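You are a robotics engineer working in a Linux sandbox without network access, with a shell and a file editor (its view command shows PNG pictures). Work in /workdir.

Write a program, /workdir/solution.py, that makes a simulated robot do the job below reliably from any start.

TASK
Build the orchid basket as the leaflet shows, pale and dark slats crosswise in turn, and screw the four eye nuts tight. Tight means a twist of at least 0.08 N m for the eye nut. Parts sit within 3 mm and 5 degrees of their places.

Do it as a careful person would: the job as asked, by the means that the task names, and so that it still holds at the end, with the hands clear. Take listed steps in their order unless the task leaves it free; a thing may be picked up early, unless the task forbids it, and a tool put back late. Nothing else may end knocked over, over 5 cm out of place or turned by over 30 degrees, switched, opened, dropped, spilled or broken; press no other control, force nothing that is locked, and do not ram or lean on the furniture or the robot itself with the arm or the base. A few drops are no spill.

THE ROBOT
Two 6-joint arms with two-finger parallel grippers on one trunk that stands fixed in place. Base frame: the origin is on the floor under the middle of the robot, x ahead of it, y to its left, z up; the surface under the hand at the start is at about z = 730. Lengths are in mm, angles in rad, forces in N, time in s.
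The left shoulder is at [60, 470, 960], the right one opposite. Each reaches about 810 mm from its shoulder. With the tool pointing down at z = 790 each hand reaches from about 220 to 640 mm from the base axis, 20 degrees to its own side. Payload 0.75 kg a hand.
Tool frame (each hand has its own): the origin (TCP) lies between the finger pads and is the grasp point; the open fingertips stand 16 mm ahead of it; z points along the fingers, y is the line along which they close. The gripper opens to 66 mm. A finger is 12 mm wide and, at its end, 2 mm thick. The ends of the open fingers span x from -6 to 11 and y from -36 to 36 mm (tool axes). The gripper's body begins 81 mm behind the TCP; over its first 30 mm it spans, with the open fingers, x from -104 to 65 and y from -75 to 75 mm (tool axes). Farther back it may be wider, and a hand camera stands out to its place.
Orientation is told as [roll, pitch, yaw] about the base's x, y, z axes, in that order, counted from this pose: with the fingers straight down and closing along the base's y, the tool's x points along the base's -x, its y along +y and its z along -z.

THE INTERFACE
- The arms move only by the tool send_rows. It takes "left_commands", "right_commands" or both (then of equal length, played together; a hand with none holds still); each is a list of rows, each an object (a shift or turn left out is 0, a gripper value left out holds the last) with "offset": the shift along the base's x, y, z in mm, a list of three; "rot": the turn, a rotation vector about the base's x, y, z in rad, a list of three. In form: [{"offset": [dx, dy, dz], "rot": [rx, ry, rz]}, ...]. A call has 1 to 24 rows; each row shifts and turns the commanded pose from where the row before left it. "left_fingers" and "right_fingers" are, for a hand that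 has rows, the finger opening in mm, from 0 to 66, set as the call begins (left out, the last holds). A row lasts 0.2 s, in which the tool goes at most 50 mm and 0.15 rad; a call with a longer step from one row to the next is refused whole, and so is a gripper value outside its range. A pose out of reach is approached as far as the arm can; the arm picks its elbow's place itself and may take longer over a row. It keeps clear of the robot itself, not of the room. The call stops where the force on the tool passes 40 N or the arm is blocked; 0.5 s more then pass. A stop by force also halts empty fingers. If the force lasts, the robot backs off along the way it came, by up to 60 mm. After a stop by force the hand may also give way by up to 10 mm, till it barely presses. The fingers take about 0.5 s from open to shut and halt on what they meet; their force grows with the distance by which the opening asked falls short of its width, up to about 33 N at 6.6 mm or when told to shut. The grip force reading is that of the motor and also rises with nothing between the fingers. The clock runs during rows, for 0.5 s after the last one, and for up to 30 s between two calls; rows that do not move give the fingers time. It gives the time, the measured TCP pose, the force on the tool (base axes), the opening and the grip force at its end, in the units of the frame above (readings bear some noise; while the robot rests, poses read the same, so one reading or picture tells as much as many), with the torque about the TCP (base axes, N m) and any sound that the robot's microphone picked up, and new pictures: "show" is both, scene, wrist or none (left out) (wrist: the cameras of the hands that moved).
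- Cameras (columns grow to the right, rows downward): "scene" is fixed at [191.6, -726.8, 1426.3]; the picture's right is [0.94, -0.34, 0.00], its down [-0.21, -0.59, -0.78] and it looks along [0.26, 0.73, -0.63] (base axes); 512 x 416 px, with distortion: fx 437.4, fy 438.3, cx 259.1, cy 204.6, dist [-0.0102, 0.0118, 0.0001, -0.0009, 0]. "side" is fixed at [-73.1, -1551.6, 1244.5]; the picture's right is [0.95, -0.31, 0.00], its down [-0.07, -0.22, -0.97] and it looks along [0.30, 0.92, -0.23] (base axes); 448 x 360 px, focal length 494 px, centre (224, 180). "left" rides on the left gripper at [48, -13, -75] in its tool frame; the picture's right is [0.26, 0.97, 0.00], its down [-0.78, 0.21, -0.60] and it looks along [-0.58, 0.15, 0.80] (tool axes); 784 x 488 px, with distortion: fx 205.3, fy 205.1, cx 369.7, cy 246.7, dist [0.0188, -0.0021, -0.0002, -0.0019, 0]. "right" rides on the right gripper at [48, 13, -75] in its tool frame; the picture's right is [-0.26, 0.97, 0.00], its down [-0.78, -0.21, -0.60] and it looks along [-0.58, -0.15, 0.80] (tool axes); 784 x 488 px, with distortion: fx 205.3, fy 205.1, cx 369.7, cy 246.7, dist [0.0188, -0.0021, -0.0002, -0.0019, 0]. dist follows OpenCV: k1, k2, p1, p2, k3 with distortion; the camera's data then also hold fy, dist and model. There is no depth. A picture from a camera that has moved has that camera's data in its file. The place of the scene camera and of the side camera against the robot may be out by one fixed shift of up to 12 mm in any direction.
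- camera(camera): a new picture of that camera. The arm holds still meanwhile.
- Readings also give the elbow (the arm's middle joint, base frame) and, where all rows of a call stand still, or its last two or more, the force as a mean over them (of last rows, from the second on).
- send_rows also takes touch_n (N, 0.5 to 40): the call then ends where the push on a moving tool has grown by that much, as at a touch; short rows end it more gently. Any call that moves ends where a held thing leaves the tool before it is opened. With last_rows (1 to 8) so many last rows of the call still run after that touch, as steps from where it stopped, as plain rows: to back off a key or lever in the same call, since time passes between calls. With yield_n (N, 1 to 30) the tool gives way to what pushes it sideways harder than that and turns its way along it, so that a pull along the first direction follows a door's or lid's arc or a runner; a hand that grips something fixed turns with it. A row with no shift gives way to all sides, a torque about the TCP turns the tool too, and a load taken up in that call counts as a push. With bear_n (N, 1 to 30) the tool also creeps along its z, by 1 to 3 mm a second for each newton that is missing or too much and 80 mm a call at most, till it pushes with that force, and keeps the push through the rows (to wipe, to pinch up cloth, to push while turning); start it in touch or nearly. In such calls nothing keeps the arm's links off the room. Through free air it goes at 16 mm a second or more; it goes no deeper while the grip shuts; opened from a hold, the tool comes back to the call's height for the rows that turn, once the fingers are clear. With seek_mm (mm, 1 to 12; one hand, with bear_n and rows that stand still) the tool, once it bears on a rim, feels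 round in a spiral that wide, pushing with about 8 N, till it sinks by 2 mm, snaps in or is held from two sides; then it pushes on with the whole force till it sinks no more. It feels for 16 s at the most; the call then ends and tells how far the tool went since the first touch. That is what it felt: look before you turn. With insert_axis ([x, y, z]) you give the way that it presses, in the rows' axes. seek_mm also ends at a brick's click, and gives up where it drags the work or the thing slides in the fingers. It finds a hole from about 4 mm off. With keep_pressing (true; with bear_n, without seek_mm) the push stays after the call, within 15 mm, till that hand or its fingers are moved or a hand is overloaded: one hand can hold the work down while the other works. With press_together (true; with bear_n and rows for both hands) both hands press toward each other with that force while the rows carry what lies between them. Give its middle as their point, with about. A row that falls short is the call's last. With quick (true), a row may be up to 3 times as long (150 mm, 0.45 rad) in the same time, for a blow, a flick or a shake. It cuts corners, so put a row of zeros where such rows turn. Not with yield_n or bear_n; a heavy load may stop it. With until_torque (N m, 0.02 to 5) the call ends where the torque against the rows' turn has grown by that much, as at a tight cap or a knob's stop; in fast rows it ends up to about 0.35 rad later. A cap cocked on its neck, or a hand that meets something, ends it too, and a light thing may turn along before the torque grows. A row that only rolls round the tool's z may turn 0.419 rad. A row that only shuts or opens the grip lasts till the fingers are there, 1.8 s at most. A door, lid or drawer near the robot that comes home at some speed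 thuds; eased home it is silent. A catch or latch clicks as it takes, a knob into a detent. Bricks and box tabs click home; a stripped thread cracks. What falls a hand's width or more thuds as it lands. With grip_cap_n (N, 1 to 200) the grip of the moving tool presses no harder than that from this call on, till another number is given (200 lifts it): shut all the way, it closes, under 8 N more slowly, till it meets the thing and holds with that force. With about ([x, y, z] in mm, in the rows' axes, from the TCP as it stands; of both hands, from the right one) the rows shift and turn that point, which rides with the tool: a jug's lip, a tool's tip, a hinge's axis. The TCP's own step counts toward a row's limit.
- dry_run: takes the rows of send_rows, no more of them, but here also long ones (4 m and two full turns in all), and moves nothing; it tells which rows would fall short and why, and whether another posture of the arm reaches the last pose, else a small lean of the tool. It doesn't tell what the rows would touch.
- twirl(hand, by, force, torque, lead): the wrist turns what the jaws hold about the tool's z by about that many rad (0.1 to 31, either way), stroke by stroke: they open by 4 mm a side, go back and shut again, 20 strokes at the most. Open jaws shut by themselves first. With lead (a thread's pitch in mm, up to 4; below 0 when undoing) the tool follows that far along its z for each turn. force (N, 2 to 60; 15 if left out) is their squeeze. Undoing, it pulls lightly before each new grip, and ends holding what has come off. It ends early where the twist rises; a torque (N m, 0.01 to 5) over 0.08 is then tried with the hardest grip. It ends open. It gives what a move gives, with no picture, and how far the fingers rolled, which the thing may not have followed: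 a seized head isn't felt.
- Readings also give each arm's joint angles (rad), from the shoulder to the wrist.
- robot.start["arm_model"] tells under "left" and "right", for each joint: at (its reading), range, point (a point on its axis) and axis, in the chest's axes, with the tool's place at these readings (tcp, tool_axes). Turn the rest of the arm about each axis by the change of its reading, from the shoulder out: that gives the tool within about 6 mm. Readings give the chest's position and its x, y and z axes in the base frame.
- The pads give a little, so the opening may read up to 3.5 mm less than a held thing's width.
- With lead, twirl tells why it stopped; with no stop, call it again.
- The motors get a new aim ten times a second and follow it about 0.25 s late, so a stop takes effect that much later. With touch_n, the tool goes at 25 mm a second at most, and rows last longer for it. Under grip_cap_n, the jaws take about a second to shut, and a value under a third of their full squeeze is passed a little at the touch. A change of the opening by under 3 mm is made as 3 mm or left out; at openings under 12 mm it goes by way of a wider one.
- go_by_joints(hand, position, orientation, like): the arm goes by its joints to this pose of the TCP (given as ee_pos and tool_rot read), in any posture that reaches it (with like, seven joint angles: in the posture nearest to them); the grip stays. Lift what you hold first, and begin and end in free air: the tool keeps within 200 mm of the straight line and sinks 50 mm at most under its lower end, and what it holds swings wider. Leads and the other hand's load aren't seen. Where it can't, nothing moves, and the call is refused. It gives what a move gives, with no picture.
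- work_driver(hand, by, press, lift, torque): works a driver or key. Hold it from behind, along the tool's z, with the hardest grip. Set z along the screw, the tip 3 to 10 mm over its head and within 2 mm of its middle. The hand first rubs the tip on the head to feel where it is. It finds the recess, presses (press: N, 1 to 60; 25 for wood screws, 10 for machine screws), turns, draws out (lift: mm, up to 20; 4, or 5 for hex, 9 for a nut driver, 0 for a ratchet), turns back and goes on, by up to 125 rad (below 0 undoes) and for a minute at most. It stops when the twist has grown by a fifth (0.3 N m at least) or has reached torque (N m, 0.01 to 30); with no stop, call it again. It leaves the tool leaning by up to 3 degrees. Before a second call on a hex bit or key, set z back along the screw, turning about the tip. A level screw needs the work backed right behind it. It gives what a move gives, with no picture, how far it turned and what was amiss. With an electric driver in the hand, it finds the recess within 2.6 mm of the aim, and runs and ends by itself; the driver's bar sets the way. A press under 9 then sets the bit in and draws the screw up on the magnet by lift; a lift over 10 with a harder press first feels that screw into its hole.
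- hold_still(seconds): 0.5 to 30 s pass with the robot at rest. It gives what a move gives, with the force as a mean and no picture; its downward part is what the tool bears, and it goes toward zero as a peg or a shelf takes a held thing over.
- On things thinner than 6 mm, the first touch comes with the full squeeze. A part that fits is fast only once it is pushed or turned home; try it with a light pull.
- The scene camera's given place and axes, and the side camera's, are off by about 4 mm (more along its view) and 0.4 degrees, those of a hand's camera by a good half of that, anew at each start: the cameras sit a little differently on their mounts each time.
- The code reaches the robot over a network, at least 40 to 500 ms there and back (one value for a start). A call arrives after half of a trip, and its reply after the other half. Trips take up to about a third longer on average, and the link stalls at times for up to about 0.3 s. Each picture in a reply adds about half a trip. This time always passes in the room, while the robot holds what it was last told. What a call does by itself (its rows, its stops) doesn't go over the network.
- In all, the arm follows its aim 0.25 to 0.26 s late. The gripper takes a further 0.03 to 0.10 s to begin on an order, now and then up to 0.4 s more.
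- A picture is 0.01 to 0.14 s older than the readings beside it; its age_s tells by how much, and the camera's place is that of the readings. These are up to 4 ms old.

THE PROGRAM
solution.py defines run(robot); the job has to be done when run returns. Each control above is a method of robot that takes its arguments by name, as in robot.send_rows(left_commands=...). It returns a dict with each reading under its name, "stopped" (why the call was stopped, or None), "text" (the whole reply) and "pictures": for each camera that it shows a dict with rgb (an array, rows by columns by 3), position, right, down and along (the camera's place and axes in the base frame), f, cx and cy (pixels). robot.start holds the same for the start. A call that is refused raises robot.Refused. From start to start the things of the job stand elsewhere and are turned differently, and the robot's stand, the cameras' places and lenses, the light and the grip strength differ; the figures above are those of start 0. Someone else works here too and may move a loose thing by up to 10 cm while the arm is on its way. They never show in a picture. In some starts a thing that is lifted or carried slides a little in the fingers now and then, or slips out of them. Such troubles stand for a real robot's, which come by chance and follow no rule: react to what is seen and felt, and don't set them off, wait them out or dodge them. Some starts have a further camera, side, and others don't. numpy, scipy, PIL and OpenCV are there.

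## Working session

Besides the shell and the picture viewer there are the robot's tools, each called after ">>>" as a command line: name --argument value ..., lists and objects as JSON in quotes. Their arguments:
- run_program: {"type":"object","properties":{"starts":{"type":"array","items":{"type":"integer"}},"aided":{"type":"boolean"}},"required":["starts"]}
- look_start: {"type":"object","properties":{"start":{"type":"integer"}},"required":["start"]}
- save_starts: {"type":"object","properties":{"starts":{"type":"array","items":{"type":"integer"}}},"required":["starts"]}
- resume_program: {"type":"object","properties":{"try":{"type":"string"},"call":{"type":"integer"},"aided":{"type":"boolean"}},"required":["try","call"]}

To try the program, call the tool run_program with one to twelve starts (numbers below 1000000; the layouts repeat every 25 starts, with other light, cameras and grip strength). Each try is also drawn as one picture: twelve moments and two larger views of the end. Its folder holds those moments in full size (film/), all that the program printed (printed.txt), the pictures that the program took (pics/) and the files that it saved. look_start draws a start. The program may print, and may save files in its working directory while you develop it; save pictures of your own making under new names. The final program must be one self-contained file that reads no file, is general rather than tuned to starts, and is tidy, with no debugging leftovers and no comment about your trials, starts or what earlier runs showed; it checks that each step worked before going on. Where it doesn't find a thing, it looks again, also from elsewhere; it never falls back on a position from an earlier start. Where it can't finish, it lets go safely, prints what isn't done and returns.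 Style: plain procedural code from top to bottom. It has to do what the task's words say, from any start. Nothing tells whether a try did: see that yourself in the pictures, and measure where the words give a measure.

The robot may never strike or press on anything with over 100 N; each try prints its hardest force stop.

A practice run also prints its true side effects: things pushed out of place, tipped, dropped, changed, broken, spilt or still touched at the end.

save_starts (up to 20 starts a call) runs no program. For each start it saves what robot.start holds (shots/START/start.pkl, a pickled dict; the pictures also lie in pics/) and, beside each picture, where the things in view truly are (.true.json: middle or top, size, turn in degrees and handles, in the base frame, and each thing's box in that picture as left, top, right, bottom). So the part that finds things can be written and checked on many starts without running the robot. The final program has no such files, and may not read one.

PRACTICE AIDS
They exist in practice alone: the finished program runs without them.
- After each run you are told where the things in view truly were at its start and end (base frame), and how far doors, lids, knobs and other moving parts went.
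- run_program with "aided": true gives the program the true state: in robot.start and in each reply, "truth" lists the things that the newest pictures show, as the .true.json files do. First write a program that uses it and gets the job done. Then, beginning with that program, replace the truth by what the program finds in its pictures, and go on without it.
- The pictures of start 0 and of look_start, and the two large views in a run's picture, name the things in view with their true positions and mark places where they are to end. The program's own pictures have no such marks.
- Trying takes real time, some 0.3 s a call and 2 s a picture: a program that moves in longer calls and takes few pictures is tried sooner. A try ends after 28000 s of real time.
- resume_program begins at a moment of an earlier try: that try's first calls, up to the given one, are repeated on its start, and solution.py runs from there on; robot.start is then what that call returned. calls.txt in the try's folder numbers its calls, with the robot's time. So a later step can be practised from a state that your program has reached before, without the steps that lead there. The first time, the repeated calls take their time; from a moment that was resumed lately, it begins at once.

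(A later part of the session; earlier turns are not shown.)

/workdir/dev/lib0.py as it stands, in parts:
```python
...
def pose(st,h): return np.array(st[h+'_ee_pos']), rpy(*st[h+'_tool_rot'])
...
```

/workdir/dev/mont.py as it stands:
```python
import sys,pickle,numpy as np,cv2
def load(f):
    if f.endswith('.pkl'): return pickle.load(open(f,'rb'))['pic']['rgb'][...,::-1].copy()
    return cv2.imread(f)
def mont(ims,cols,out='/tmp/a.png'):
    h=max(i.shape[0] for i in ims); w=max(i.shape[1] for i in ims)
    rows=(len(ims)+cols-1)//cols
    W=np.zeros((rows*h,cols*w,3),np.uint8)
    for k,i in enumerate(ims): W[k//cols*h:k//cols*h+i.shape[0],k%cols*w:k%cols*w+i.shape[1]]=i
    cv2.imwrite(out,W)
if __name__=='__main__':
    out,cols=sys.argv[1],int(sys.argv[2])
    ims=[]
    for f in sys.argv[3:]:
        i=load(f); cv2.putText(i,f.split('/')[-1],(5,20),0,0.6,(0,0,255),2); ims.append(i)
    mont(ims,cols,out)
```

View /tmp/a.png

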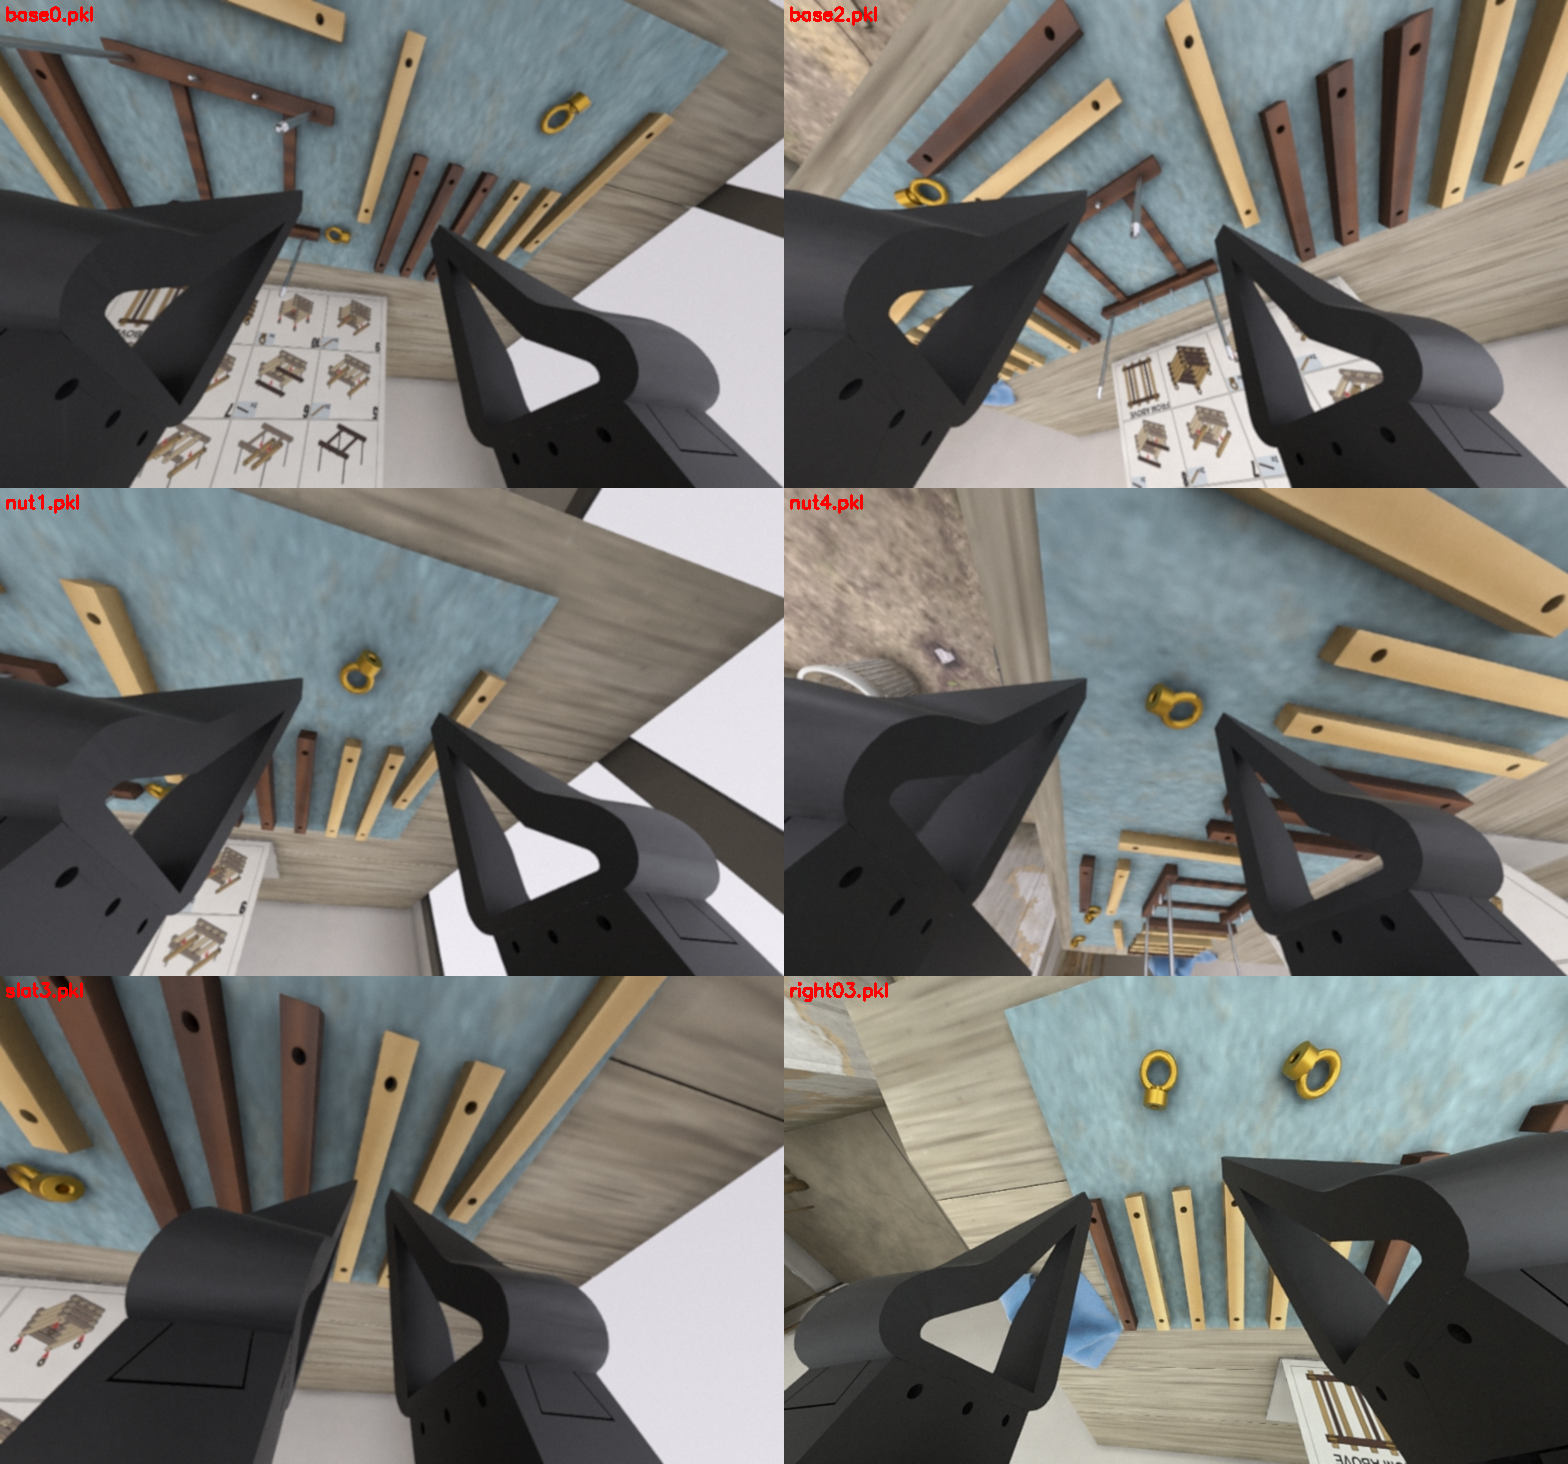

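View /tmp/b.png

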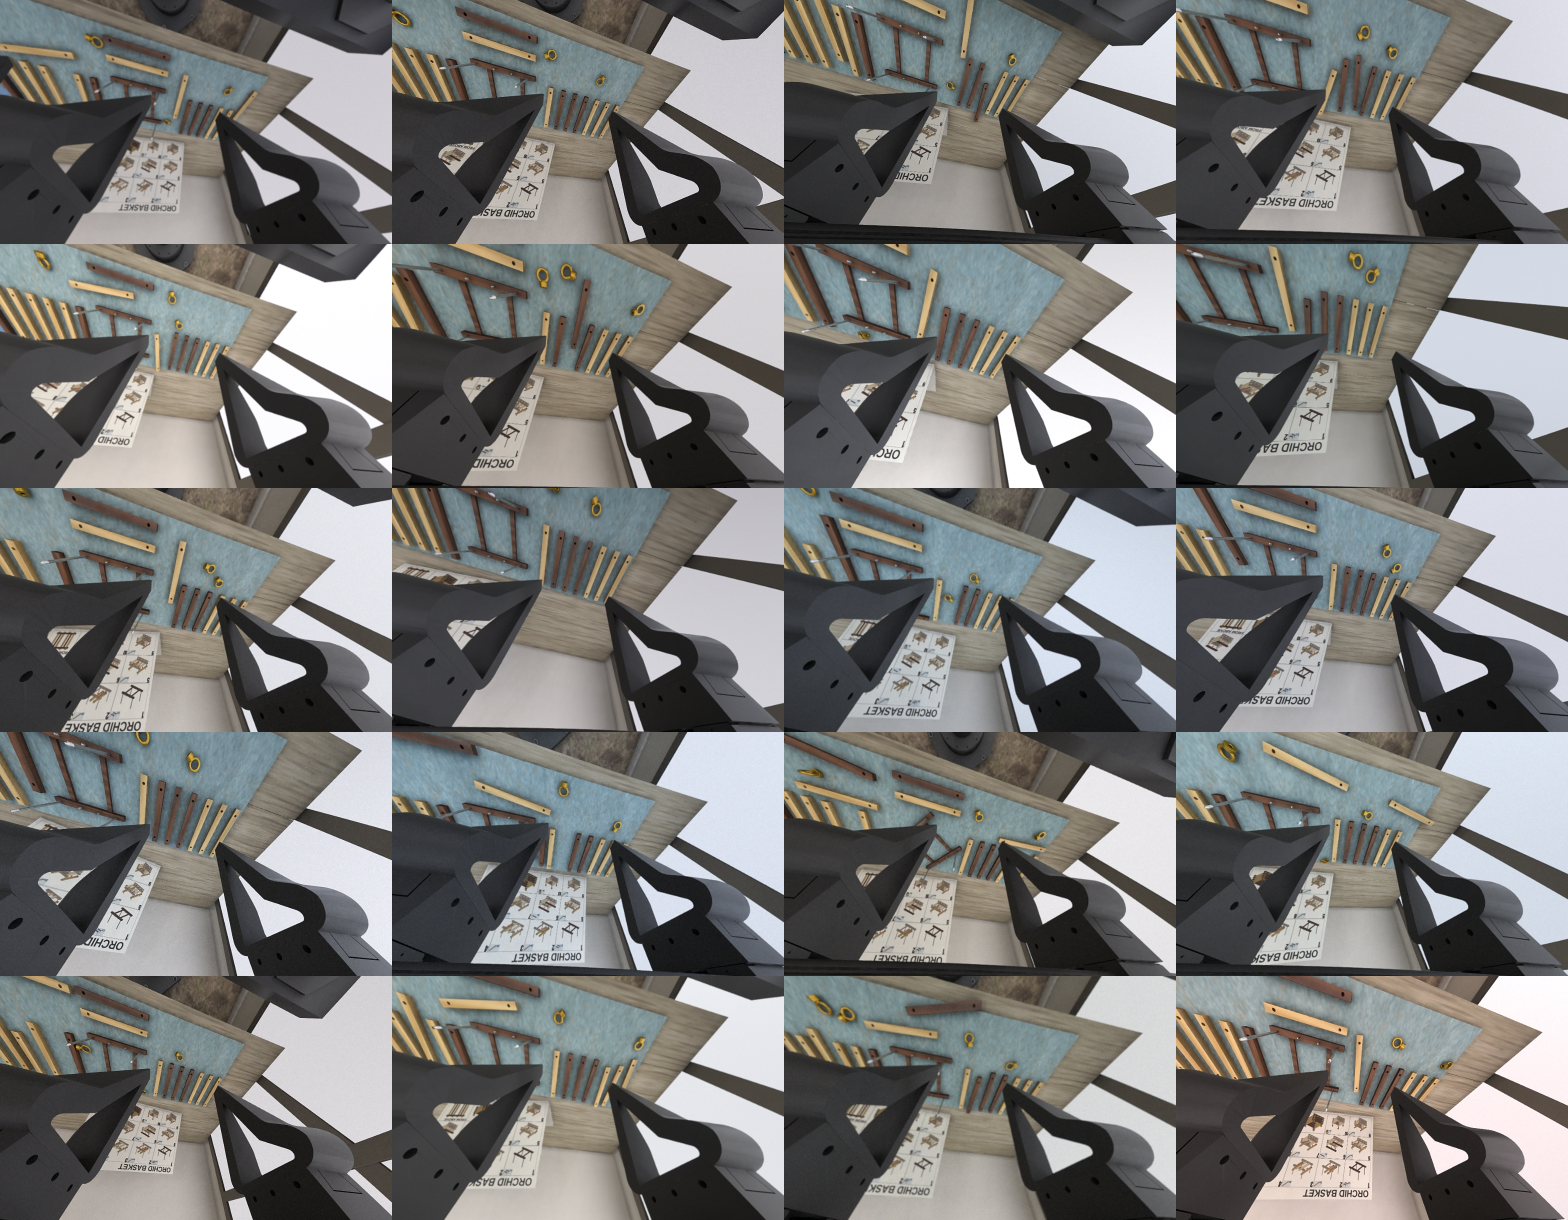

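```bash
cd /workdir; ls runs/005_start2/pics | head -5; cat runs/005_start2/pics/$(ls runs/005_start2/pics | grep json | sed -n 8p); echo; python3 - <<'E'
import pickle,numpy as np
d=pickle.load(open('runs/005_start2/left03.pkl','rb'))
print({k:(v if k!='rgb' else v.shape) for k,v in d['pic'].items()})
print({k:v for k,v in d['st'].items() if k not in('truth',)})
for i in range(26):
    d=pickle.load(open(f'runs/005_start2/left{i:02d}.pkl','rb')); print(i,d['st']['left_ee_pos'],d['st']['left_tool_rot'],d['st']['left_grip_width'])
s=pickle.load(open('shots/3/start.pkl','rb')); print(s.keys()); print(s['arm_model']['left'])
E
head -30 runs/005_start2/calls.txt | cut -c1-300
```

```text
000_left.json
000_left.png
000_right.json
000_right.png
000_scene.json
{"position": [406.4, 166.4, 996.3], "right": [-0.9473, -0.3203, 0.0028], "down": [-0.2792, 0.8298, 0.4832], "along": [-0.1571, 0.457, -0.8755], "f": 205.3, "cx": 369.7, "cy": 246.7, "fy": 205.1, "dist": [0.0188, -0.0021, -0.0002, -0.0019, 0], "model": "radial", "age_s": 0.041}
{'position': array([406.4, 166.4, 996.3]), 'right': array([-0.9473, -0.3203,  0.0028]), 'down': array([-0.2792,  0.8298,  0.4832]), 'along': array([-0.1571,  0.457 , -0.8755]), 'f': 205.3, 'cx': 369.7, 'cy': 246.7, 'fy': 205.1, 'dist': array([ 0.0188, -0.0021, -0.0002, -0.0019,  0.    ]), 'model': 'radial', 'age_s': 0.041, 'rgb': (488, 784, 3)}
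{'stopped': None, 'text': 'time_s: 92.6\nleft_ee_pos: [394.0, 203.2, 914.9]\nleft_tool_rot: [-0.032, 0.131, 1.635]\nleft_force: [-6.6, 6.1, -0.4]\nleft_mean force: [-8.05, 6.73, 0.0]\nleft_torque: [0.02, 0.13, 0.0]\nleft_grip_width: 65.9\nleft_finger_force: 0.0\nleft_joint angles: [0.637, 0.25, 0.0, 1.744, 0.093, 1.04, 2.231]\nleft_elbow: [166.1, 392.1, 1236.2]\nright_ee_pos: [297.7, -328.6, 985.5]\nright_tool_rot: [0.005, -0.002, -0.004]\nright_force: [0.2, 1.0, -1.7]\nright_mean force: [0.81, 0.58, -0.34]\nright_torque: [-0.03, -0.03, -0.03]\nright_grip_width: 65.9\nright_finger_force: 0.1\nright_joint angles: [0.532, -0.239, 0.0, 2.08, 0.005, 1.295, 0.536]\nright_elbow: [49.0, -477.0, 1266.2]\nchest position: [0.1, 0.1, 960.0]\nchest axes: [[1.0, 0.0, 0.0], [0.0, 1.0, 0.0], [0.0, 0.0, 1.0]]', 'time_s': 92.6, 'left_ee_pos': [394.0, 203.2, 914.9], 'left_tool_rot': [-0.032, 0.131, 1.635], 'left_force': [-6.6, 6.1, -0.4], 'left_mean force': [-8.05, 6.73, 0.0], 'left_torque': [0.02, 0.13, 0.0], 'left_grip_width': 65.9, 'left_finger_force': 0.0, 'left_joint angles': [0.637, 0.25, 0.0, 1.744, 0.093, 1.04, 2.231], 'left_elbow': [166.1, 392.1, 1236.2], 'right_ee_pos': [297.7, -328.6, 985.5], 'right_tool_rot': [0.005, -0.002, -0.004], 'right_force': [0.2, 1.0, -1.7], 'right_mean force': [0.81, 0.58, -0.34], 'right_torque': [-0.03, -0.03, -0.03], 'right_grip_width': 65.9, 'right_finger_force': 0.1, 'right_joint angles': [0.532, -0.239, 0.0, 2.08, 0.005, 1.295, 0.536], 'right_elbow': [49.0, -477.0, 1266.2], 'chest position': [0.1, 0.1, 960.0], 'chest axes': [[1.0, 0.0, 0.0], [0.0, 1.0, 0.0], [0.0, 0.0, 1.0]]}
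0 [448.8, 413.5, 825.7] [-0.169, 0.105, -0.262] 65.9
1 [506.3, 248.6, 883.6] [0.032, 0.005, 0.127] 65.9
2 [418.9, 362.4, 851.7] [0.062, -0.005, -0.33] 65.9
3 [394.0, 203.2, 914.9] [-0.032, 0.131, 1.635] 65.9
4 [449.8, 156.5, 910.5] [-0.04, 0.225, 1.421] 65.9
5 [366.0, 283.0, 875.6] [0.012, 0.0, 1.197] 65.9
6 [466.8, 202.2, 926.5] [-0.01, 0.0, 0.862] 65.9
7 [384.8, 372.1, 900.0] [0.056, -0.106, 1.023] 65.9
8 [394.4, 145.0, 929.9] [0.109, -0.007, -0.092] 65.9
9 [408.9, 121.6, 901.2] [-0.124, -0.113, -0.74] 65.9
10 [399.0, 316.5, 911.7] [-0.197, 0.052, -0.061] 65.9
11 [505.9, 392.3, 898.7] [0.068, 0.021, -0.979] 65.9
12 [485.4, 175.8, 908.6] [-0.018, -0.031, -0.265] 65.9
13 [379.3, 313.3, 862.9] [-0.176, 0.031, -0.228] 65.9
14 [514.0, 315.8, 922.4] [0.125, 0.044, -1.026] 65.9
15 [539.7, 196.6, 907.7] [-0.073, 0.007, 0.893] 65.9
16 [485.2, 162.1, 888.7] [-0.072, 0.089, -0.14] 65.9
17 [465.9, 379.3, 897.8] [-0.316, 0.098, -0.447] 65.9
18 [379.4, 186.1, 906.0] [-0.087, -0.058, 0.26] 65.9
19 [453.3, 361.9, 848.2] [-0.042, 0.04, -1.192] 65.9
20 [534.2, 246.2, 908.8] [-0.134, -0.099, -0.365] 65.9
21 [403.4, 378.5, 864.7] [-0.26, -0.011, 0.658] 65.9
22 [454.1, 217.4, 909.7] [0.086, 0.056, 1.66] 65.9
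23 [496.4, 230.9, 909.2] [-0.01, 0.014, 0.012] 65.9
24 [363.6, 272.9, 937.7] [-0.065, -0.12, -0.19] 65.9
25 [399.2, 398.2, 807.3] [-0.115, 0.333, 1.181] 65.9
dict_keys(['stopped', 'text', 'time_s', 'left_ee_pos', 'left_tool_rot', 'left_force', 'left_torque', 'left_grip_width', 'left_finger_force', 'left_joint angles', 'left_elbow', 'right_ee_pos', 'right_tool_rot', 'right_force', 'right_torque', 'right_grip_width', 'right_finger_force', 'right_joint angles', 'right_elbow', 'chest position', 'chest axes', 'pictures', 'arm_model'])
{'at': [1.04091, 0.15254, 0.0, 1.33657, 0.0007, 1.6647, 1.04074], 'range': [[-3.05433, 3.05433], [-1.81514, 1.22173], [0.0, 0.0], [0.03491, 3.10669], [-3.05433, 3.05433], [-1.8326, 2.19911], [-3.05433, 3.05433]], 'point': [[60.0, 470.0, -48.0], [60.0, 470.0, 0.0], [60.0, 470.0, 0.0], [112.8, 379.9, 287.5], [213.5, 207.9, 303.8], [263.9, 121.9, 312.0], [263.2, 123.0, 207.2]], 'axis': [[0.0, 0.0, -1.0], [0.8629, 0.5054, 0.0], [0.0, 0.0, 0.0], [0.8629, 0.5054, 0.0], [-0.5037, 0.86, -0.0816], [0.8629, 0.5054, -0.0006], [0.0067, -0.0103, 0.9999]], 'slides': [False, False, False, False, False, False, False], 'tcp': [262.6, 123.9, 112.2], 'tool_axes': [[-1.0, -0.0006, 0.0059], [-0.0006, 0.9999, 0.0103], [-0.0059, 0.0103, -0.9999]]}
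1 2.6 s send_rows
2 4.2 s send_rows
3 6.1 s send_rows
4 6.9 s send_rows
5 7.7 s send_rows
6 8.5 s send_rows
7 9.3 s send_rows
8 10.1 s send_rows
9 10.8 s send_rows
10 21.4 s hold_still
11 22.8 s send_rows
12 23.6 s send_rows
13 24.4 s send_rows
14 25.2 s send_rows
15 25.9 s send_rows
16 26.7 s send_rows
17 27.5 s send_rows
18 38.1 s hold_still
19 39.5 s send_rows
20 40.2 s send_rows
21 41.0 s send_rows
22 41.8 s send_rows
23 42.6 s send_rows
24 43.4 s send_rows
25 44.2 s send_rows
26 54.8 s hold_still
27 55.9 s send_rows
28 56.7 s send_rows
29 57.5 s send_rows
30 58.3 s send_rows
```

```bash
mkdir -p /workdir/src; cd /workdir/src; cat > p1_core.py <<'E'
"""Builds the orchid basket and screws its four eye nuts tight.

Both hand cameras survey the mat, and its texture serves to calibrate the arms.
The base is set where the left hand reaches all of it; the right hand passes the
far parts over. Lengths are in mm, angles in rad, poses are 4 x 4 matrices.
"""
from types import SimpleNamespace

import cv2
import numpy as np
from scipy.optimize import least_squares
from scipy.spatial.transform import Rotation

HANDS = ('left', 'right')
SHOULDER = {'left': np.array([60., 470, 960]), 'right': np.array([60., -470, 960])}
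JOINT_SIGN = {'left': np.array([-1, 1, 1, -1, 1, -1]), 'right': np.ones(6)}
UPPER_ARM, FOREARM, HAND, ELBOW_BEND = 305.94, 300., 200., 0.1974
DOWN = np.diag([-1., 1, -1, 1])
MAT_Z = 739.

W = SimpleNamespace()


class Trouble(Exception):
    """A step did not work."""


# ---------------------------------------------------------------- geometry

def rot(x=0., y=0., z=0.):
    T = np.eye(4)
    T[:3, :3] = cv2.Rodrigues(np.array([x, y, z], float))[0]
    return T


def shift(x=0., y=0., z=0.):
    T = np.eye(4)
    T[:3, 3] = x, y, z
    return T


def lying(x, y, z, yaw):
    return shift(x, y, z) @ rot(z=yaw)


def inv(T):
    out = np.eye(4)
    out[:3, :3] = T[:3, :3].T
    out[:3, 3] = -T[:3, :3].T @ T[:3, 3]
    return out


def apply(T, points):
    return np.asarray(points, float) @ T[:3, :3].T + T[:3, 3]


def turn_of(T):
    return Rotation.from_matrix(T[:3, :3]).as_rotvec()


def yaw_of(T):
    return np.arctan2(T[1, 0], T[0, 0])


def wrap(angle, period=2 * np.pi):
    return (angle + period / 2) % period - period / 2


def norm(v):
    return np.linalg.norm(v, axis=-1)


# ---------------------------------------------------------------- arm model

def forward(hand, q):
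    return (shift(*SHOULDER[hand]) @ rot(z=q[0]) @ rot(y=q[1] + ELBOW_BEND) @ shift(z=UPPER_ARM)
            @ rot(y=q[2] - ELBOW_BEND) @ shift(z=FOREARM) @ rot(z=q[3]) @ rot(y=q[4]) @ rot(z=q[5])
            @ shift(z=HAND))


def inverse(hand, T):
    wrist = T[:3, 3] - HAND * T[:3, 2] - SHOULDER[hand]
    d = min(norm(wrist), UPPER_ARM + FOREARM - 0.1)
    heading = np.arctan2(wrist[1], wrist[0])
    lift = (np.arctan2(np.hypot(wrist[0], wrist[1]), wrist[2]) - ELBOW_BEND
            - np.arccos((UPPER_ARM ** 2 + d * d - FOREARM ** 2) / (2 * UPPER_ARM * d)))
    elbow = ELBOW_BEND + np.arccos((d * d - UPPER_ARM ** 2 - FOREARM ** 2) / (2 * UPPER_ARM * FOREARM))
    rest = rot(y=-lift - elbow) @ rot(z=-heading) @ T
    roll = wrap(np.arctan2(rest[1, 2], rest[0, 2]), np.pi)
    rest = rot(z=-roll) @ rest
    return np.array([heading, lift, elbow, roll, np.arctan2(rest[0, 2], rest[2, 2]),
                     np.arctan2(rest[1, 0], rest[1, 1])])


def read_pose(hand):
    T = shift(*W.reply[hand + '_ee_pos'])
    T[:3, :3] = Rotation.from_euler('xyz', W.reply[hand + '_tool_rot']).as_matrix() @ DOWN[:3, :3]
    return T


def read_joints(hand):
    return np.delete(W.reply[hand + '_joint angles'], 2) * JOINT_SIGN[hand]


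def correction(hand, q, errors):
    """Takes a pose as read to the true one; errors are six joint offsets and a shift."""
    return shift(*errors[6:9]) @ forward(hand, q + errors[:6]) @ inv(forward(hand, q))


def tool(hand):
    return correction(hand, read_joints(hand), W.errors[hand]) @ read_pose(hand)


def joints_for(hand, T):
    """The joint readings at which the tool truly stands at T."""
    errors = W.errors[hand]
    return inverse(hand, shift(*-errors[6:9]) @ T) - errors[:6]
E
cat > p2_cal.py <<'E'


# ---------------------------------------------------------------- pictures

def make_view(hand, picture, joints):
    image = cv2.GaussianBlur(picture['rgb'].astype(np.float32), (0, 0), 0.6)
    log = np.log(cv2.GaussianBlur(image, (0, 0), 0.6) + 4)
    red, yellow = log[..., 0] - log[..., 1], log[..., 1] - log[..., 2]
    corner = np.s_[440:, :230] if hand == 'left' else np.s_[440:, -230:]
    grey = image[corner].max(2) < 100
    if grey.sum() > 300:
        W.cast[hand] = np.median(red[corner][grey]), np.median(yellow[corner][grey]) + 0.03
    red, yellow = red - W.cast[hand][0], yellow - W.cast[hand][1]
    black = (image.max(2) < 120) & (np.abs(red) < 0.07) & (yellow < 0.05) & (yellow > -0.14)
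    black = cv2.morphologyEx(black.astype(np.uint8), cv2.MORPH_OPEN, np.ones((5, 5), np.uint8))
    black[:165] = 0
    labels = cv2.connectedComponents(black)[1]
    fingers = np.isin(labels, labels[-8][labels[-8] > 0]).astype(np.uint8)
    u, _, vt = np.linalg.svd(np.array([picture['right'], picture['down'], picture['along']], float).T)
    told = shift(*picture['position'])
    told[:3, :3] = u @ vt
    view = SimpleNamespace(
        hand=hand, image=image, red=red, yellow=yellow, told=told, joints=joints,
        free=1. - cv2.dilate(fingers, np.ones((9, 9), np.uint8)).astype(np.float32),
        K=np.array([[picture['f'], 0, picture['cx']], [0, picture.get('fy', picture['f']), picture['cy']], [0, 0, 1]]),
        dist=np.array(picture.get('dist', np.zeros(5)), float))
    view.pose = camera_pose(view, W.errors[hand])
    return view


def camera_pose(view, errors):
    return correction(view.hand, view.joints, errors) @ view.told @ shift(*errors[9:12]) @ rot(*errors[12:15])


def project(view, points):
    p = apply(inv(view.pose), points)
    depth = np.maximum(p[..., 2], 1e-3)
    x, y = p[..., 0] / depth, p[..., 1] / depth
    k1, k2, p1, p2, k3 = view.dist
    r = np.minimum(x * x + y * y, 7)
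    gain = 1 + r * (k1 + r * (k2 + r * k3))
    u = view.K[0, 0] * (x * gain + 2 * p1 * x * y + p2 * (r + 2 * x * x)) + view.K[0, 2]
    v = view.K[1, 1] * (y * gain + p1 * (r + 2 * y * y) + 2 * p2 * x * y) + view.K[1, 2]
    return np.clip(np.stack([u, v], -1), -9e3, 9e3)


def sample(image, pixels):
    """The image's values at these pixels, zero outside it."""
    flat = pixels.astype(np.float32).reshape(len(pixels), -1, 2)
    return cv2.remap(image, flat[..., 0], flat[..., 1], cv2.INTER_LINEAR).reshape(pixels.shape[:-1] + image.shape[2:])


MAP_CORNER, MAP_SIZE = np.array([120., -560]), (620, 1240)


def map_points(z, cell=1.):
    x, y = np.meshgrid(np.arange(0, MAP_SIZE[0], cell), np.arange(0, MAP_SIZE[1], cell), indexing='ij')
    return np.stack([x + MAP_CORNER[0], y + MAP_CORNER[1], np.full(x.shape, z)], -1)


def slant(view, points):
    """Tangent of the angle between the plumb line and the camera's ray to each point."""
    ray = points - view.pose[:3, 3]
    return norm(ray[..., :2]) / -ray[..., 2]


def is_mat(view):
    return ((view.red < -0.07) & (view.red + view.yellow < -0.1) & (view.yellow > -0.22)).astype(np.float32)


# ---------------------------------------------------------------- calibration

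def mat_texture(view, cell, margin):
    """The mat as seen from above, and where it is bare for this margin around."""
    points = map_points(MAT_Z, cell)
    pixels = project(view, points)
    seen = (sample(view.free, pixels) > 0.99) & (slant(view, points) < 1.3)
    if margin:
        bare = cv2.morphologyEx(sample(is_mat(view), pixels), cv2.MORPH_CLOSE, np.ones((3, 3), np.uint8)) > 0.5
        seen &= cv2.erode(bare.astype(np.uint8), np.ones((margin, margin), np.uint8)) > 0
    grey = np.log(sample(view.image, pixels).sum(2) + 10)
    weight = seen.astype(np.float32)
    fine, coarse = (cv2.GaussianBlur(grey * weight, (0, 0), s) / (cv2.GaussianBlur(weight, (0, 0), s) + 1e-4)
                    for s in (1., 7.))
    return (fine - coarse) * weight, weight


def match_textures(first, second, half, reach):
    """Pairs of map cells that show the same patch."""
    (a, seen_a), (b, seen_b) = first, second
    both = cv2.blur(seen_a * seen_b, (2 * half + 1,) * 2)
    wide, pairs = half + reach, []
    for i in range(wide, a.shape[0] - wide, half):
        for j in range(wide, a.shape[1] - wide, half):
            if both[i, j] < 0.85:
                continue
            score = cv2.matchTemplate(b[i - wide:i + wide + 1, j - wide:j + wide + 1],
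                                      a[i - half:i + half + 1, j - half:j + half + 1], cv2.TM_CCORR_NORMED)
            _, best, _, (n, m) = cv2.minMaxLoc(score)
            if best > 0.55 and 0 < m < 2 * reach and 0 < n < 2 * reach:
                peak = [0.5 * (s[0] - s[2]) / (s[0] - 2 * s[1] + s[2] - 1e-9)
                        for s in (score[m - 1:m + 2, n], score[m, n - 1:n + 2])]
                pairs.append([[i, j], [i + m - reach + peak[0], j + n - reach + peak[1]]])
    return np.array(pairs, float).reshape(-1, 2, 2)


def calibrate(views):
    """Fits both arms' errors so that all views show the mat in the same place; gives the misfit."""
    spread = np.tile([0.04] * 6 + [6.] * 3 + [2.5] * 3 + [0.005] * 3, 2)
    for cell, half, reach, margin, mixed in ((2, 14, 22, 0, False), (2, 12, 8, 0, False), (2, 12, 16, 0, True),
                                             (1, 14, 6, 9, True), (1, 14, 3, 9, True)):
        textures = [mat_texture(view, cell, margin) for view in views]
        owners, rays = [], []
        for i, first in enumerate(views):
            for j, second in enumerate(views[:i]):
                if mixed or first.hand == second.hand:
                    pairs = match_textures(textures[i], textures[j], half, reach)
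                    points = np.dstack([pairs * cell + MAP_CORNER, np.full((len(pairs), 2), MAT_Z)])
                    rays.append(np.stack([apply(inv(first.pose), points[:, 0]), apply(inv(second.pose), points[:, 1])], 1))
                    owners += [(i, j)] * len(pairs)
        if len(owners) < 60:
            return np.inf
        rays, owners = np.concatenate(rays), np.array(owners)

        def misfit(x, scale):
            errors = dict(zip(HANDS, (x * spread).reshape(2, -1)))
            poses = np.array([camera_pose(view, errors[view.hand]) for view in views])[owners]
            ways, eyes = np.einsum('nkij,nkj->nki', poses[..., :3, :3], rays), poses[..., :3, 3]
            spots = eyes[..., :2] + ways[..., :2] * (MAT_Z - eyes[..., 2:]) / ways[..., 2:]
            gaps = (spots[:, 0] - spots[:, 1]).ravel() / scale
            return np.r_[np.sign(gaps) * np.sqrt(np.log1p(gaps ** 2)), x]

        x = np.concatenate([W.errors[hand] for hand in HANDS]) / spread
        for scale in (cell * reach / 4, cell * reach / 10):
            x = least_squares(misfit, x, args=(scale,), max_nfev=15).x
        W.errors = dict(zip(HANDS, (x * spread).reshape(2, -1)))
        for view in views:
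            view.pose = camera_pose(view, W.errors[view.hand])
        left = np.median(np.abs(misfit(x, 1.)[:-30]))
        print('cal', len(rays), left)  #D
    return left
E
cat > ../dev/env.py <<'E'
import glob,pickle,json,time,sys,os
for _f in sorted(glob.glob('/workdir/src/p*.py')): exec(compile(open(_f).read(),_f,'exec'))
np.set_printoptions(precision=2,suppress=True,linewidth=200)
sys.path.insert(0,'/workdir/dev')
from mont import mont
def reset():
    W.errors={h:np.zeros(15) for h in HANDS}; W.cast={h:(0,0) for h in HANDS}
reset()
def oldview(f):
    d=pickle.load(open(f,'rb')); W.reply=d['st']; return make_view(d['h'],d['pic'],read_joints(d['h']))
def bgr(v): return np.clip(v.image[...,::-1],0,255).astype(np.uint8).copy()
E
cat > /tmp/t1.py <<'E'
exec(open('/workdir/dev/env.py').read())
for run in('runs/005_start2','runs/005_start27'):
  cams=pickle.load(open(run+'/cams.pkl','rb'))
  for sel in([3,4,8,9,10,17,21],[1,2,5,7,12,13,18]):
    reset()
    vs=[oldview(f'{run}/{h}{i:02d}.pkl') for h in HANDS for i in sel]
    t=time.time(); calibrate(vs); print(time.time()-t,W.cast)
    for h in HANDS:
        print(h,W.errors[h][:6]*1000,W.errors[h][6:12],W.errors[h][12:]*1000)
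        E=[]
        for i in range(26):
            v=oldview(f'{run}/{h}{i:02d}.pkl'); T=cams[h,i]['T']
            E.append(np.r_[v.pose[:3,3]-T[:3,3],turn_of(v.pose@inv(T))*1000])
        E=np.array(E); m=np.median(E,0); print('  med',m,'mad',np.median(np.abs(E-m),0))
E
cd /workdir; python3 /tmp/t1.py
```

```text
cal 1980 1.1787308857864103
cal 2443 0.9701104698560253
cal 2672 1.0258515469156781
cal 1502 0.18197773494097463
cal 1791 0.16395257389498225
16.74790644645691 {'left': (np.float32(0.008652449), np.float32(-0.0031859595)), 'right': (np.float32(0.044857264), np.float32(0.09971228))}
left [  9.36  -0.93   0.59   6.25  27.74 -22.23] [ 1.81  0.55 -0.46 -0.72 -2.13  2.12] [ 0.28  0.8  -1.41]
  med [-1.56  4.51 -0.02  1.95 -1.23  9.2 ] mad [1.   0.59 0.14 0.45 1.28 0.25]
right [-12.05  -6.03  -0.65  63.09 -27.33  36.42] [-1.81 -0.55 -1.   -1.12 -3.22 -0.14] [-3.13  0.67  2.57]
  med [ 2.76  4.51 -0.35  0.22 -0.93  6.43] mad [0.49 0.36 0.42 1.12 0.68 0.61]
cal 2020 1.266251237167868
cal 2633 1.073116611962563
cal 3019 1.2256302370631322
cal 2056 0.16240826930049243
cal 2273 0.15153510933716072
16.81627345085144 {'left': (np.float32(0.010638714), np.float32(0.0010559838)), 'right': (np.float32(0.029580832), np.float32(0.07788375))}
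left [  8.51  -8.54   8.67   8.53  24.96 -28.9 ] [ 1.1   1.53 -1.64 -0.05 -1.83  2.22] [ 1.5  -2.99 -0.69]
  med [-3.99  6.27 -0.01  0.64 -3.86 11.68] mad [1.19 0.44 0.2  0.63 0.94 0.27]
right [ -5.23  -6.35  -0.01  59.39 -30.16  39.18] [-1.1  -1.53 -1.49 -1.01 -1.97 -1.1 ] [-0.94  1.25  1.1 ]
  med [ 2.21  5.7   0.43 -1.36 -3.3  13.37] mad [0.75 0.37 0.32 0.95 0.5  0.35]
cal 1884 1.1114932222668747
cal 2377 0.9229217842280407
cal 2577 0.9716574703834291
cal 1386 0.1448151715035612
cal 1626 0.13297862084358936
18.12742018699646 {'left': (np.float32(-0.013865948), np.float32(-0.01343319)), 'right': (np.float32(0.015977621), np.float32(0.11575499))}
left [ 11.09  -4.65   7.23   6.44  24.31 -36.94] [ 0.35  0.58 -0.57  1.21 -0.32  0.82] [-0.62 -3.07  7.27]
  med [-3.54  5.48 -0.3   1.24 -0.15 13.77] mad [1.45 0.64 0.16 0.33 0.99 0.23]
right [ -4.99  -2.92   2.85  59.86 -32.98  37.72] [-0.35 -0.58  0.75  0.08  0.56  1.17] [-5.21  0.53  2.34]
  med [ 2.31  6.98 -0.5  -1.84 -0.88 11.95] mad [0.71 0.51 0.29 0.81 0.66 0.28]
cal 1838 1.234057339662838
cal 2404 1.110423439332129
cal 2679 1.2491661006739698
cal 1588 0.14897328495785056
cal 1779 0.12495992172999887
19.8557231426239 {'left': (np.float32(-0.0126132965), np.float32(-0.008267613)), 'right': (np.float32(0.0012102127), np.float32(0.09040025))}
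left [ 94.32  -1.83   4.11   5.17  26.1  -26.53] [ 0.05  4.41  0.02  0.87 -0.6   0.93] [-0.87  0.95  0.7 ]
  med [13.15 39.34 -0.26  0.65  1.1  94.74] mad [8.62 4.68 0.17 0.51 0.93 0.21]
right [-88.2   -7.35   2.07  59.67 -31.06  35.32] [-0.05 -4.41 -1.3   0.3   1.26  1.  ] [-2.62 -0.54  2.14]
  med [ 22.52 -26.52   0.17  -0.67  -2.14 -69.08] mad [3.85 2.71 0.24 0.93 0.63 0.43]
```

```bash
cd /workdir/src; cat > p1b_move.py <<'E'


# ---------------------------------------------------------------- moving

FRICTION = np.array([0.003, 0.020, 0.006, 0.003, 0.005, 0.003])


def hand_pose(x, y, z, yaw=0., lean=0.):
    """Fingers down, the camera's side facing away from yaw; a lean swings the fingertips toward yaw."""
    return lying(x, y, z, yaw) @ rot(y=-lean) @ DOWN


def reachable(hand, T, stretch=578):
    q = joints_for(hand, T)
    return (200 < norm(T[:3, 3] - HAND * T[:3, 2] - SHOULDER[hand]) < stretch and -1.2 < q[1] < 1.12
            and abs(q[3]) < 1.4 and -1.6 < q[4] < 2.1 and abs(q[5]) < 2.95)


def send(hand, path, fingers=None, **options):
    """Plays commanded poses, one a row; tells whether all were played."""
    if fingers is not None:
        options[hand + '_fingers'] = float(fingers)
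    show = options.pop('show', None)
    for first in range(0, len(path), 24):
        rows = []
        for T in path[first:first + 24]:
            last, W.command[hand] = W.command[hand], T
            rows.append({'offset': (T[:3, 3] - last[:3, 3]).tolist(), 'rot': turn_of(T @ inv(last)).tolist()})
        if show and first + 24 >= len(path):
            options['show'] = show
        W.reply = W.robot.send_rows(**{hand + '_commands': rows}, **options)
        W.calls += 1  #D
        if W.reply['stopped']:
            print('STOP', W.calls, W.reply['stopped'])  #D
            W.command[hand] = read_pose(hand)
            return False
    return True


def between(hand, start, end, speed):
    """Poses along the straight line, eased at both ends, with the wrist rolling within its range."""
    rolls = [inverse(hand, T)[5] for T in (start, end)]
    a, b = (T @ rot(z=-roll) for T, roll in zip((start, end), rolls))
    swing, way = turn_of(b @ inv(a)), end[:3, 3] - start[:3, 3]
    count = int(max(norm(way) / speed, (norm(swing) + abs(rolls[1] - rolls[0])) / 0.12) * 1.2) + 1
    pace = np.minimum(np.minimum(np.arange(count) + 0.6, np.arange(count)[::-1] + 0.6) / min(2.5, 0.15 * count + 0.5), 1)
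    path = []
    for share in np.cumsum(pace) / pace.sum():
        T = rot(*swing * share) @ a @ rot(z=rolls[0] + (rolls[1] - rolls[0]) * share)
        T[:3, 3] = start[:3, 3] + way * share
        path.append(T)
    return path


def go(hand, *poses, speed=40, rest=1, **options):
    """Moves the tool through these true poses, with the joints' friction allowed for."""
    path, now = [], read_joints(hand)
    for T in poses:
        q = joints_for(hand, T)
        W.lag[hand] = np.clip(W.lag[hand] + q - now, -FRICTION, FRICTION)
        path += between(hand, path[-1] if path else W.command[hand], forward(hand, q + W.trim[hand] + W.lag[hand]), speed)
        now = q
    return send(hand, path + path[-1:] * rest, **options)


def look(hand, *poses, **options):
    """Goes through the poses, comes to rest and takes a picture."""
    if poses:
        go(hand, *poses, rest=4, show='wrist', **options)
    if not poses or hand not in (W.reply.get('pictures') or {}):
        send(hand, [W.command[hand]] * 2, show='wrist')
    keep(hand)  #D
    return make_view(hand, W.reply['pictures'][hand], read_joints(hand))
E
cat > p0_debug.py <<'E'
import pickle as _pk, time as _time


def keep(hand, tag=''):
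    W.shots += 1
    picture = dict(W.reply['pictures'][hand])
    picture['rgb'] = cv2.imencode('.png', np.ascontiguousarray(picture['rgb']))[1]
    _pk.dump(dict(h=hand, pic=picture, st={k: v for k, v in W.reply.items() if k not in ('pictures', 'text')},
                  errors=W.errors, call=W.calls, state={k: v for k, v in vars(W).items() if k in ('things', 'base', 'held', 'built', 'mount', 'mat')}), open('v%03d.pkl' % W.shots, 'wb'))
    print('[v%03d call %d t=%.0f]' % (W.shots, W.calls, W.reply['time_s']))
E
cat > ../dev/build.py <<'E'
import glob,sys,re
extra=[a for a in sys.argv[1:] if a!='final']
fs=sorted(glob.glob('/workdir/src/p[1-9]*.py'))
s=''.join(open(f).read() for f in fs)
if 'final' in sys.argv:
    s=''.join(l for l in s.splitlines(True) if not l.rstrip().endswith('#D'))
else:
    s+='\n\n'+open('/workdir/src/p0_debug.py').read()+'\nnp.set_printoptions(precision=2, suppress=True, linewidth=200)\n'
for f in extra: s+='\n\n'+open(f).read()
compile(s,'solution.py','exec')
open('/workdir/solution.py','w').write(s)
print(len(s.splitlines()),'lines')
E
cat > p6_job.py <<'E'


# ---------------------------------------------------------------- the job

SURVEY = ((330, 420, 960, 0.0, 0.0), (490, 400, 930, 0.2, 0.25), (420, 330, 900, 1.3, -0.3), (400, 260, 970, -1.7, 0.1),
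          (480, 170, 960, -0.3, 0.3), (400, 60, 960, -0.9, 0.15), (300, 110, 990, 0.1, -0.1))
PARKED = (270, 470, 980, 0.0, 0.0)


def mirrored(hand, x, y, z, yaw, lean):
    side = 1 if hand == 'left' else -1
    return hand_pose(x, side * y, z, side * yaw, lean)


def park(hand):
    here = tool(hand)
    go(hand, shift(z=max(0, 930 - here[2, 3])) @ here, mirrored(hand, *PARKED), fingers=66)


def begin(robot):
    W.robot, W.reply = robot, robot.start
    W.calls = W.shots = 0  #D
    W.errors = {hand: np.zeros(15) for hand in HANDS}
    W.cast = {hand: (0, 0) for hand in HANDS}
    W.command = {hand: read_pose(hand) for hand in HANDS}
    W.lag = {hand: np.zeros(6) for hand in HANDS}
    W.trim = {hand: np.zeros(6) for hand in HANDS}


def survey():
    views = []
    park('left')
    for hand in HANDS[::-1]:
        views += [look(hand, mirrored(hand, *place)) for place in SURVEY[::-1]]
        park(hand)
    return views
E
cat > ../dev/e1.py <<'E'
def miss(hand,T):
    A=tool(hand); return np.r_[A[:3,3]-T[:3,3],turn_of(A@inv(T))*1000]
def run(robot):
    begin(robot)
    t=_time.time()
    vs=survey(); print('real',_time.time()-t)
    h='left'
    rng=np.random.default_rng(0)
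    for T0 in (hand_pose(400,200,890,0.3),hand_pose(450,250,890,-1.4)):
      for mode,d in enumerate((np.array([0.012,-0.055,-0.025,0.02,0.06,0.02]),np.array([0,-0.06,-0.02,0,0.08,0]))):
        go(h,shift(z=30)@T0,T0); print('go',miss(h,T0))
        trim=W.trim[h]+W.lag[h]
        for it in range(9):
            T=shift(*rng.normal(size=2)*(it>4),0)@T0
            q=joints_for(h,T); c=q+trim
            send(h,[forward(h,c+d*k) for k in(0.5,1,1,0.6,0.25,0,0,0)])
            e=inverse(h,read_pose(h))-q
            print(mode,it,miss(h,T),e*1000)
            if it<5: trim=trim-e*(1 if it==0 else 0.6)
        print('trim',trim*1000)
    print('real',_time.time()-t,W.reply['time_s'])
E
cd /workdir; sed -i 's/d=pickle.load(open(f,.rb.)); W.reply/d=pickle.load(open(f,"rb")); W.reply/' dev/env.py; cat >> dev/env.py <<'E'
def newview(f,cal=False):
    d=pickle.load(open(f,"rb")); W.reply=d['st']; d['pic']['rgb']=cv2.imdecode(d['pic']['rgb'],1)
    if cal: W.errors=d['errors']
    for k,v in d.get('state',{}).items(): setattr(W,k,v)
    v=make_view(d['h'],d['pic'],read_joints(d['h'])); v.st=d['st']; return v
E
python3 dev/build.py dev/e1.py; python3 - <<'E'
exec(open('/workdir/dev/env.py').read())
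for h in HANDS:
  for p in SURVEY+(PARKED,): T=mirrored(h,*p); print(reachable(h,T),joints_for(h,T),np.abs(forward(h,inverse(h,T))-T).max())
E
```

```text
404 lines
True [-0.18 -0.22  2.15  0.    1.21 -0.18] 2.220446049250313e-16
True [-0.21  0.19  1.79  0.12  0.93 -0.47] 1.1368683772161603e-13
True [-0.22  0.22  1.87 -0.34  1.09 -1.35] 1.1368683772161603e-13
True [-0.51  0.14  1.69 -0.1   1.27  1.22] 2.2737367544323206e-13
True [-0.66  0.38  1.41  0.12  1.07 -0.4 ] 5.684341886080802e-14
True [-0.88  0.53  1.14 -0.    1.32  0.02] 2.2737367544323206e-13
True [-0.94  0.3   1.41 -0.09  1.49 -1.03] 2.2737367544323206e-13
True [ 0.   -0.46  2.29  0.    1.32  0.  ] 9.60192650528678e-17
True [ 0.18 -0.22  2.15  0.    1.21  0.18] 2.220446049250313e-16
True [ 0.21  0.19  1.79 -0.12  0.93  0.47] 1.1368683772161603e-13
True [0.22 0.22 1.87 0.34 1.09 1.35] 1.1368683772161603e-13
True [ 0.51  0.14  1.69  0.1   1.27 -1.22] 2.2737367544323206e-13
True [ 0.66  0.38  1.41 -0.12  1.07  0.4 ] 5.684341886080802e-14
True [ 0.88  0.53  1.14  0.    1.32 -0.02] 2.2737367544323206e-13
True [0.94 0.3  1.41 0.09 1.49 1.03] 2.2737367544323206e-13
True [ 0.   -0.46  2.29  0.    1.32  0.  ] 9.60192650528678e-17
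```

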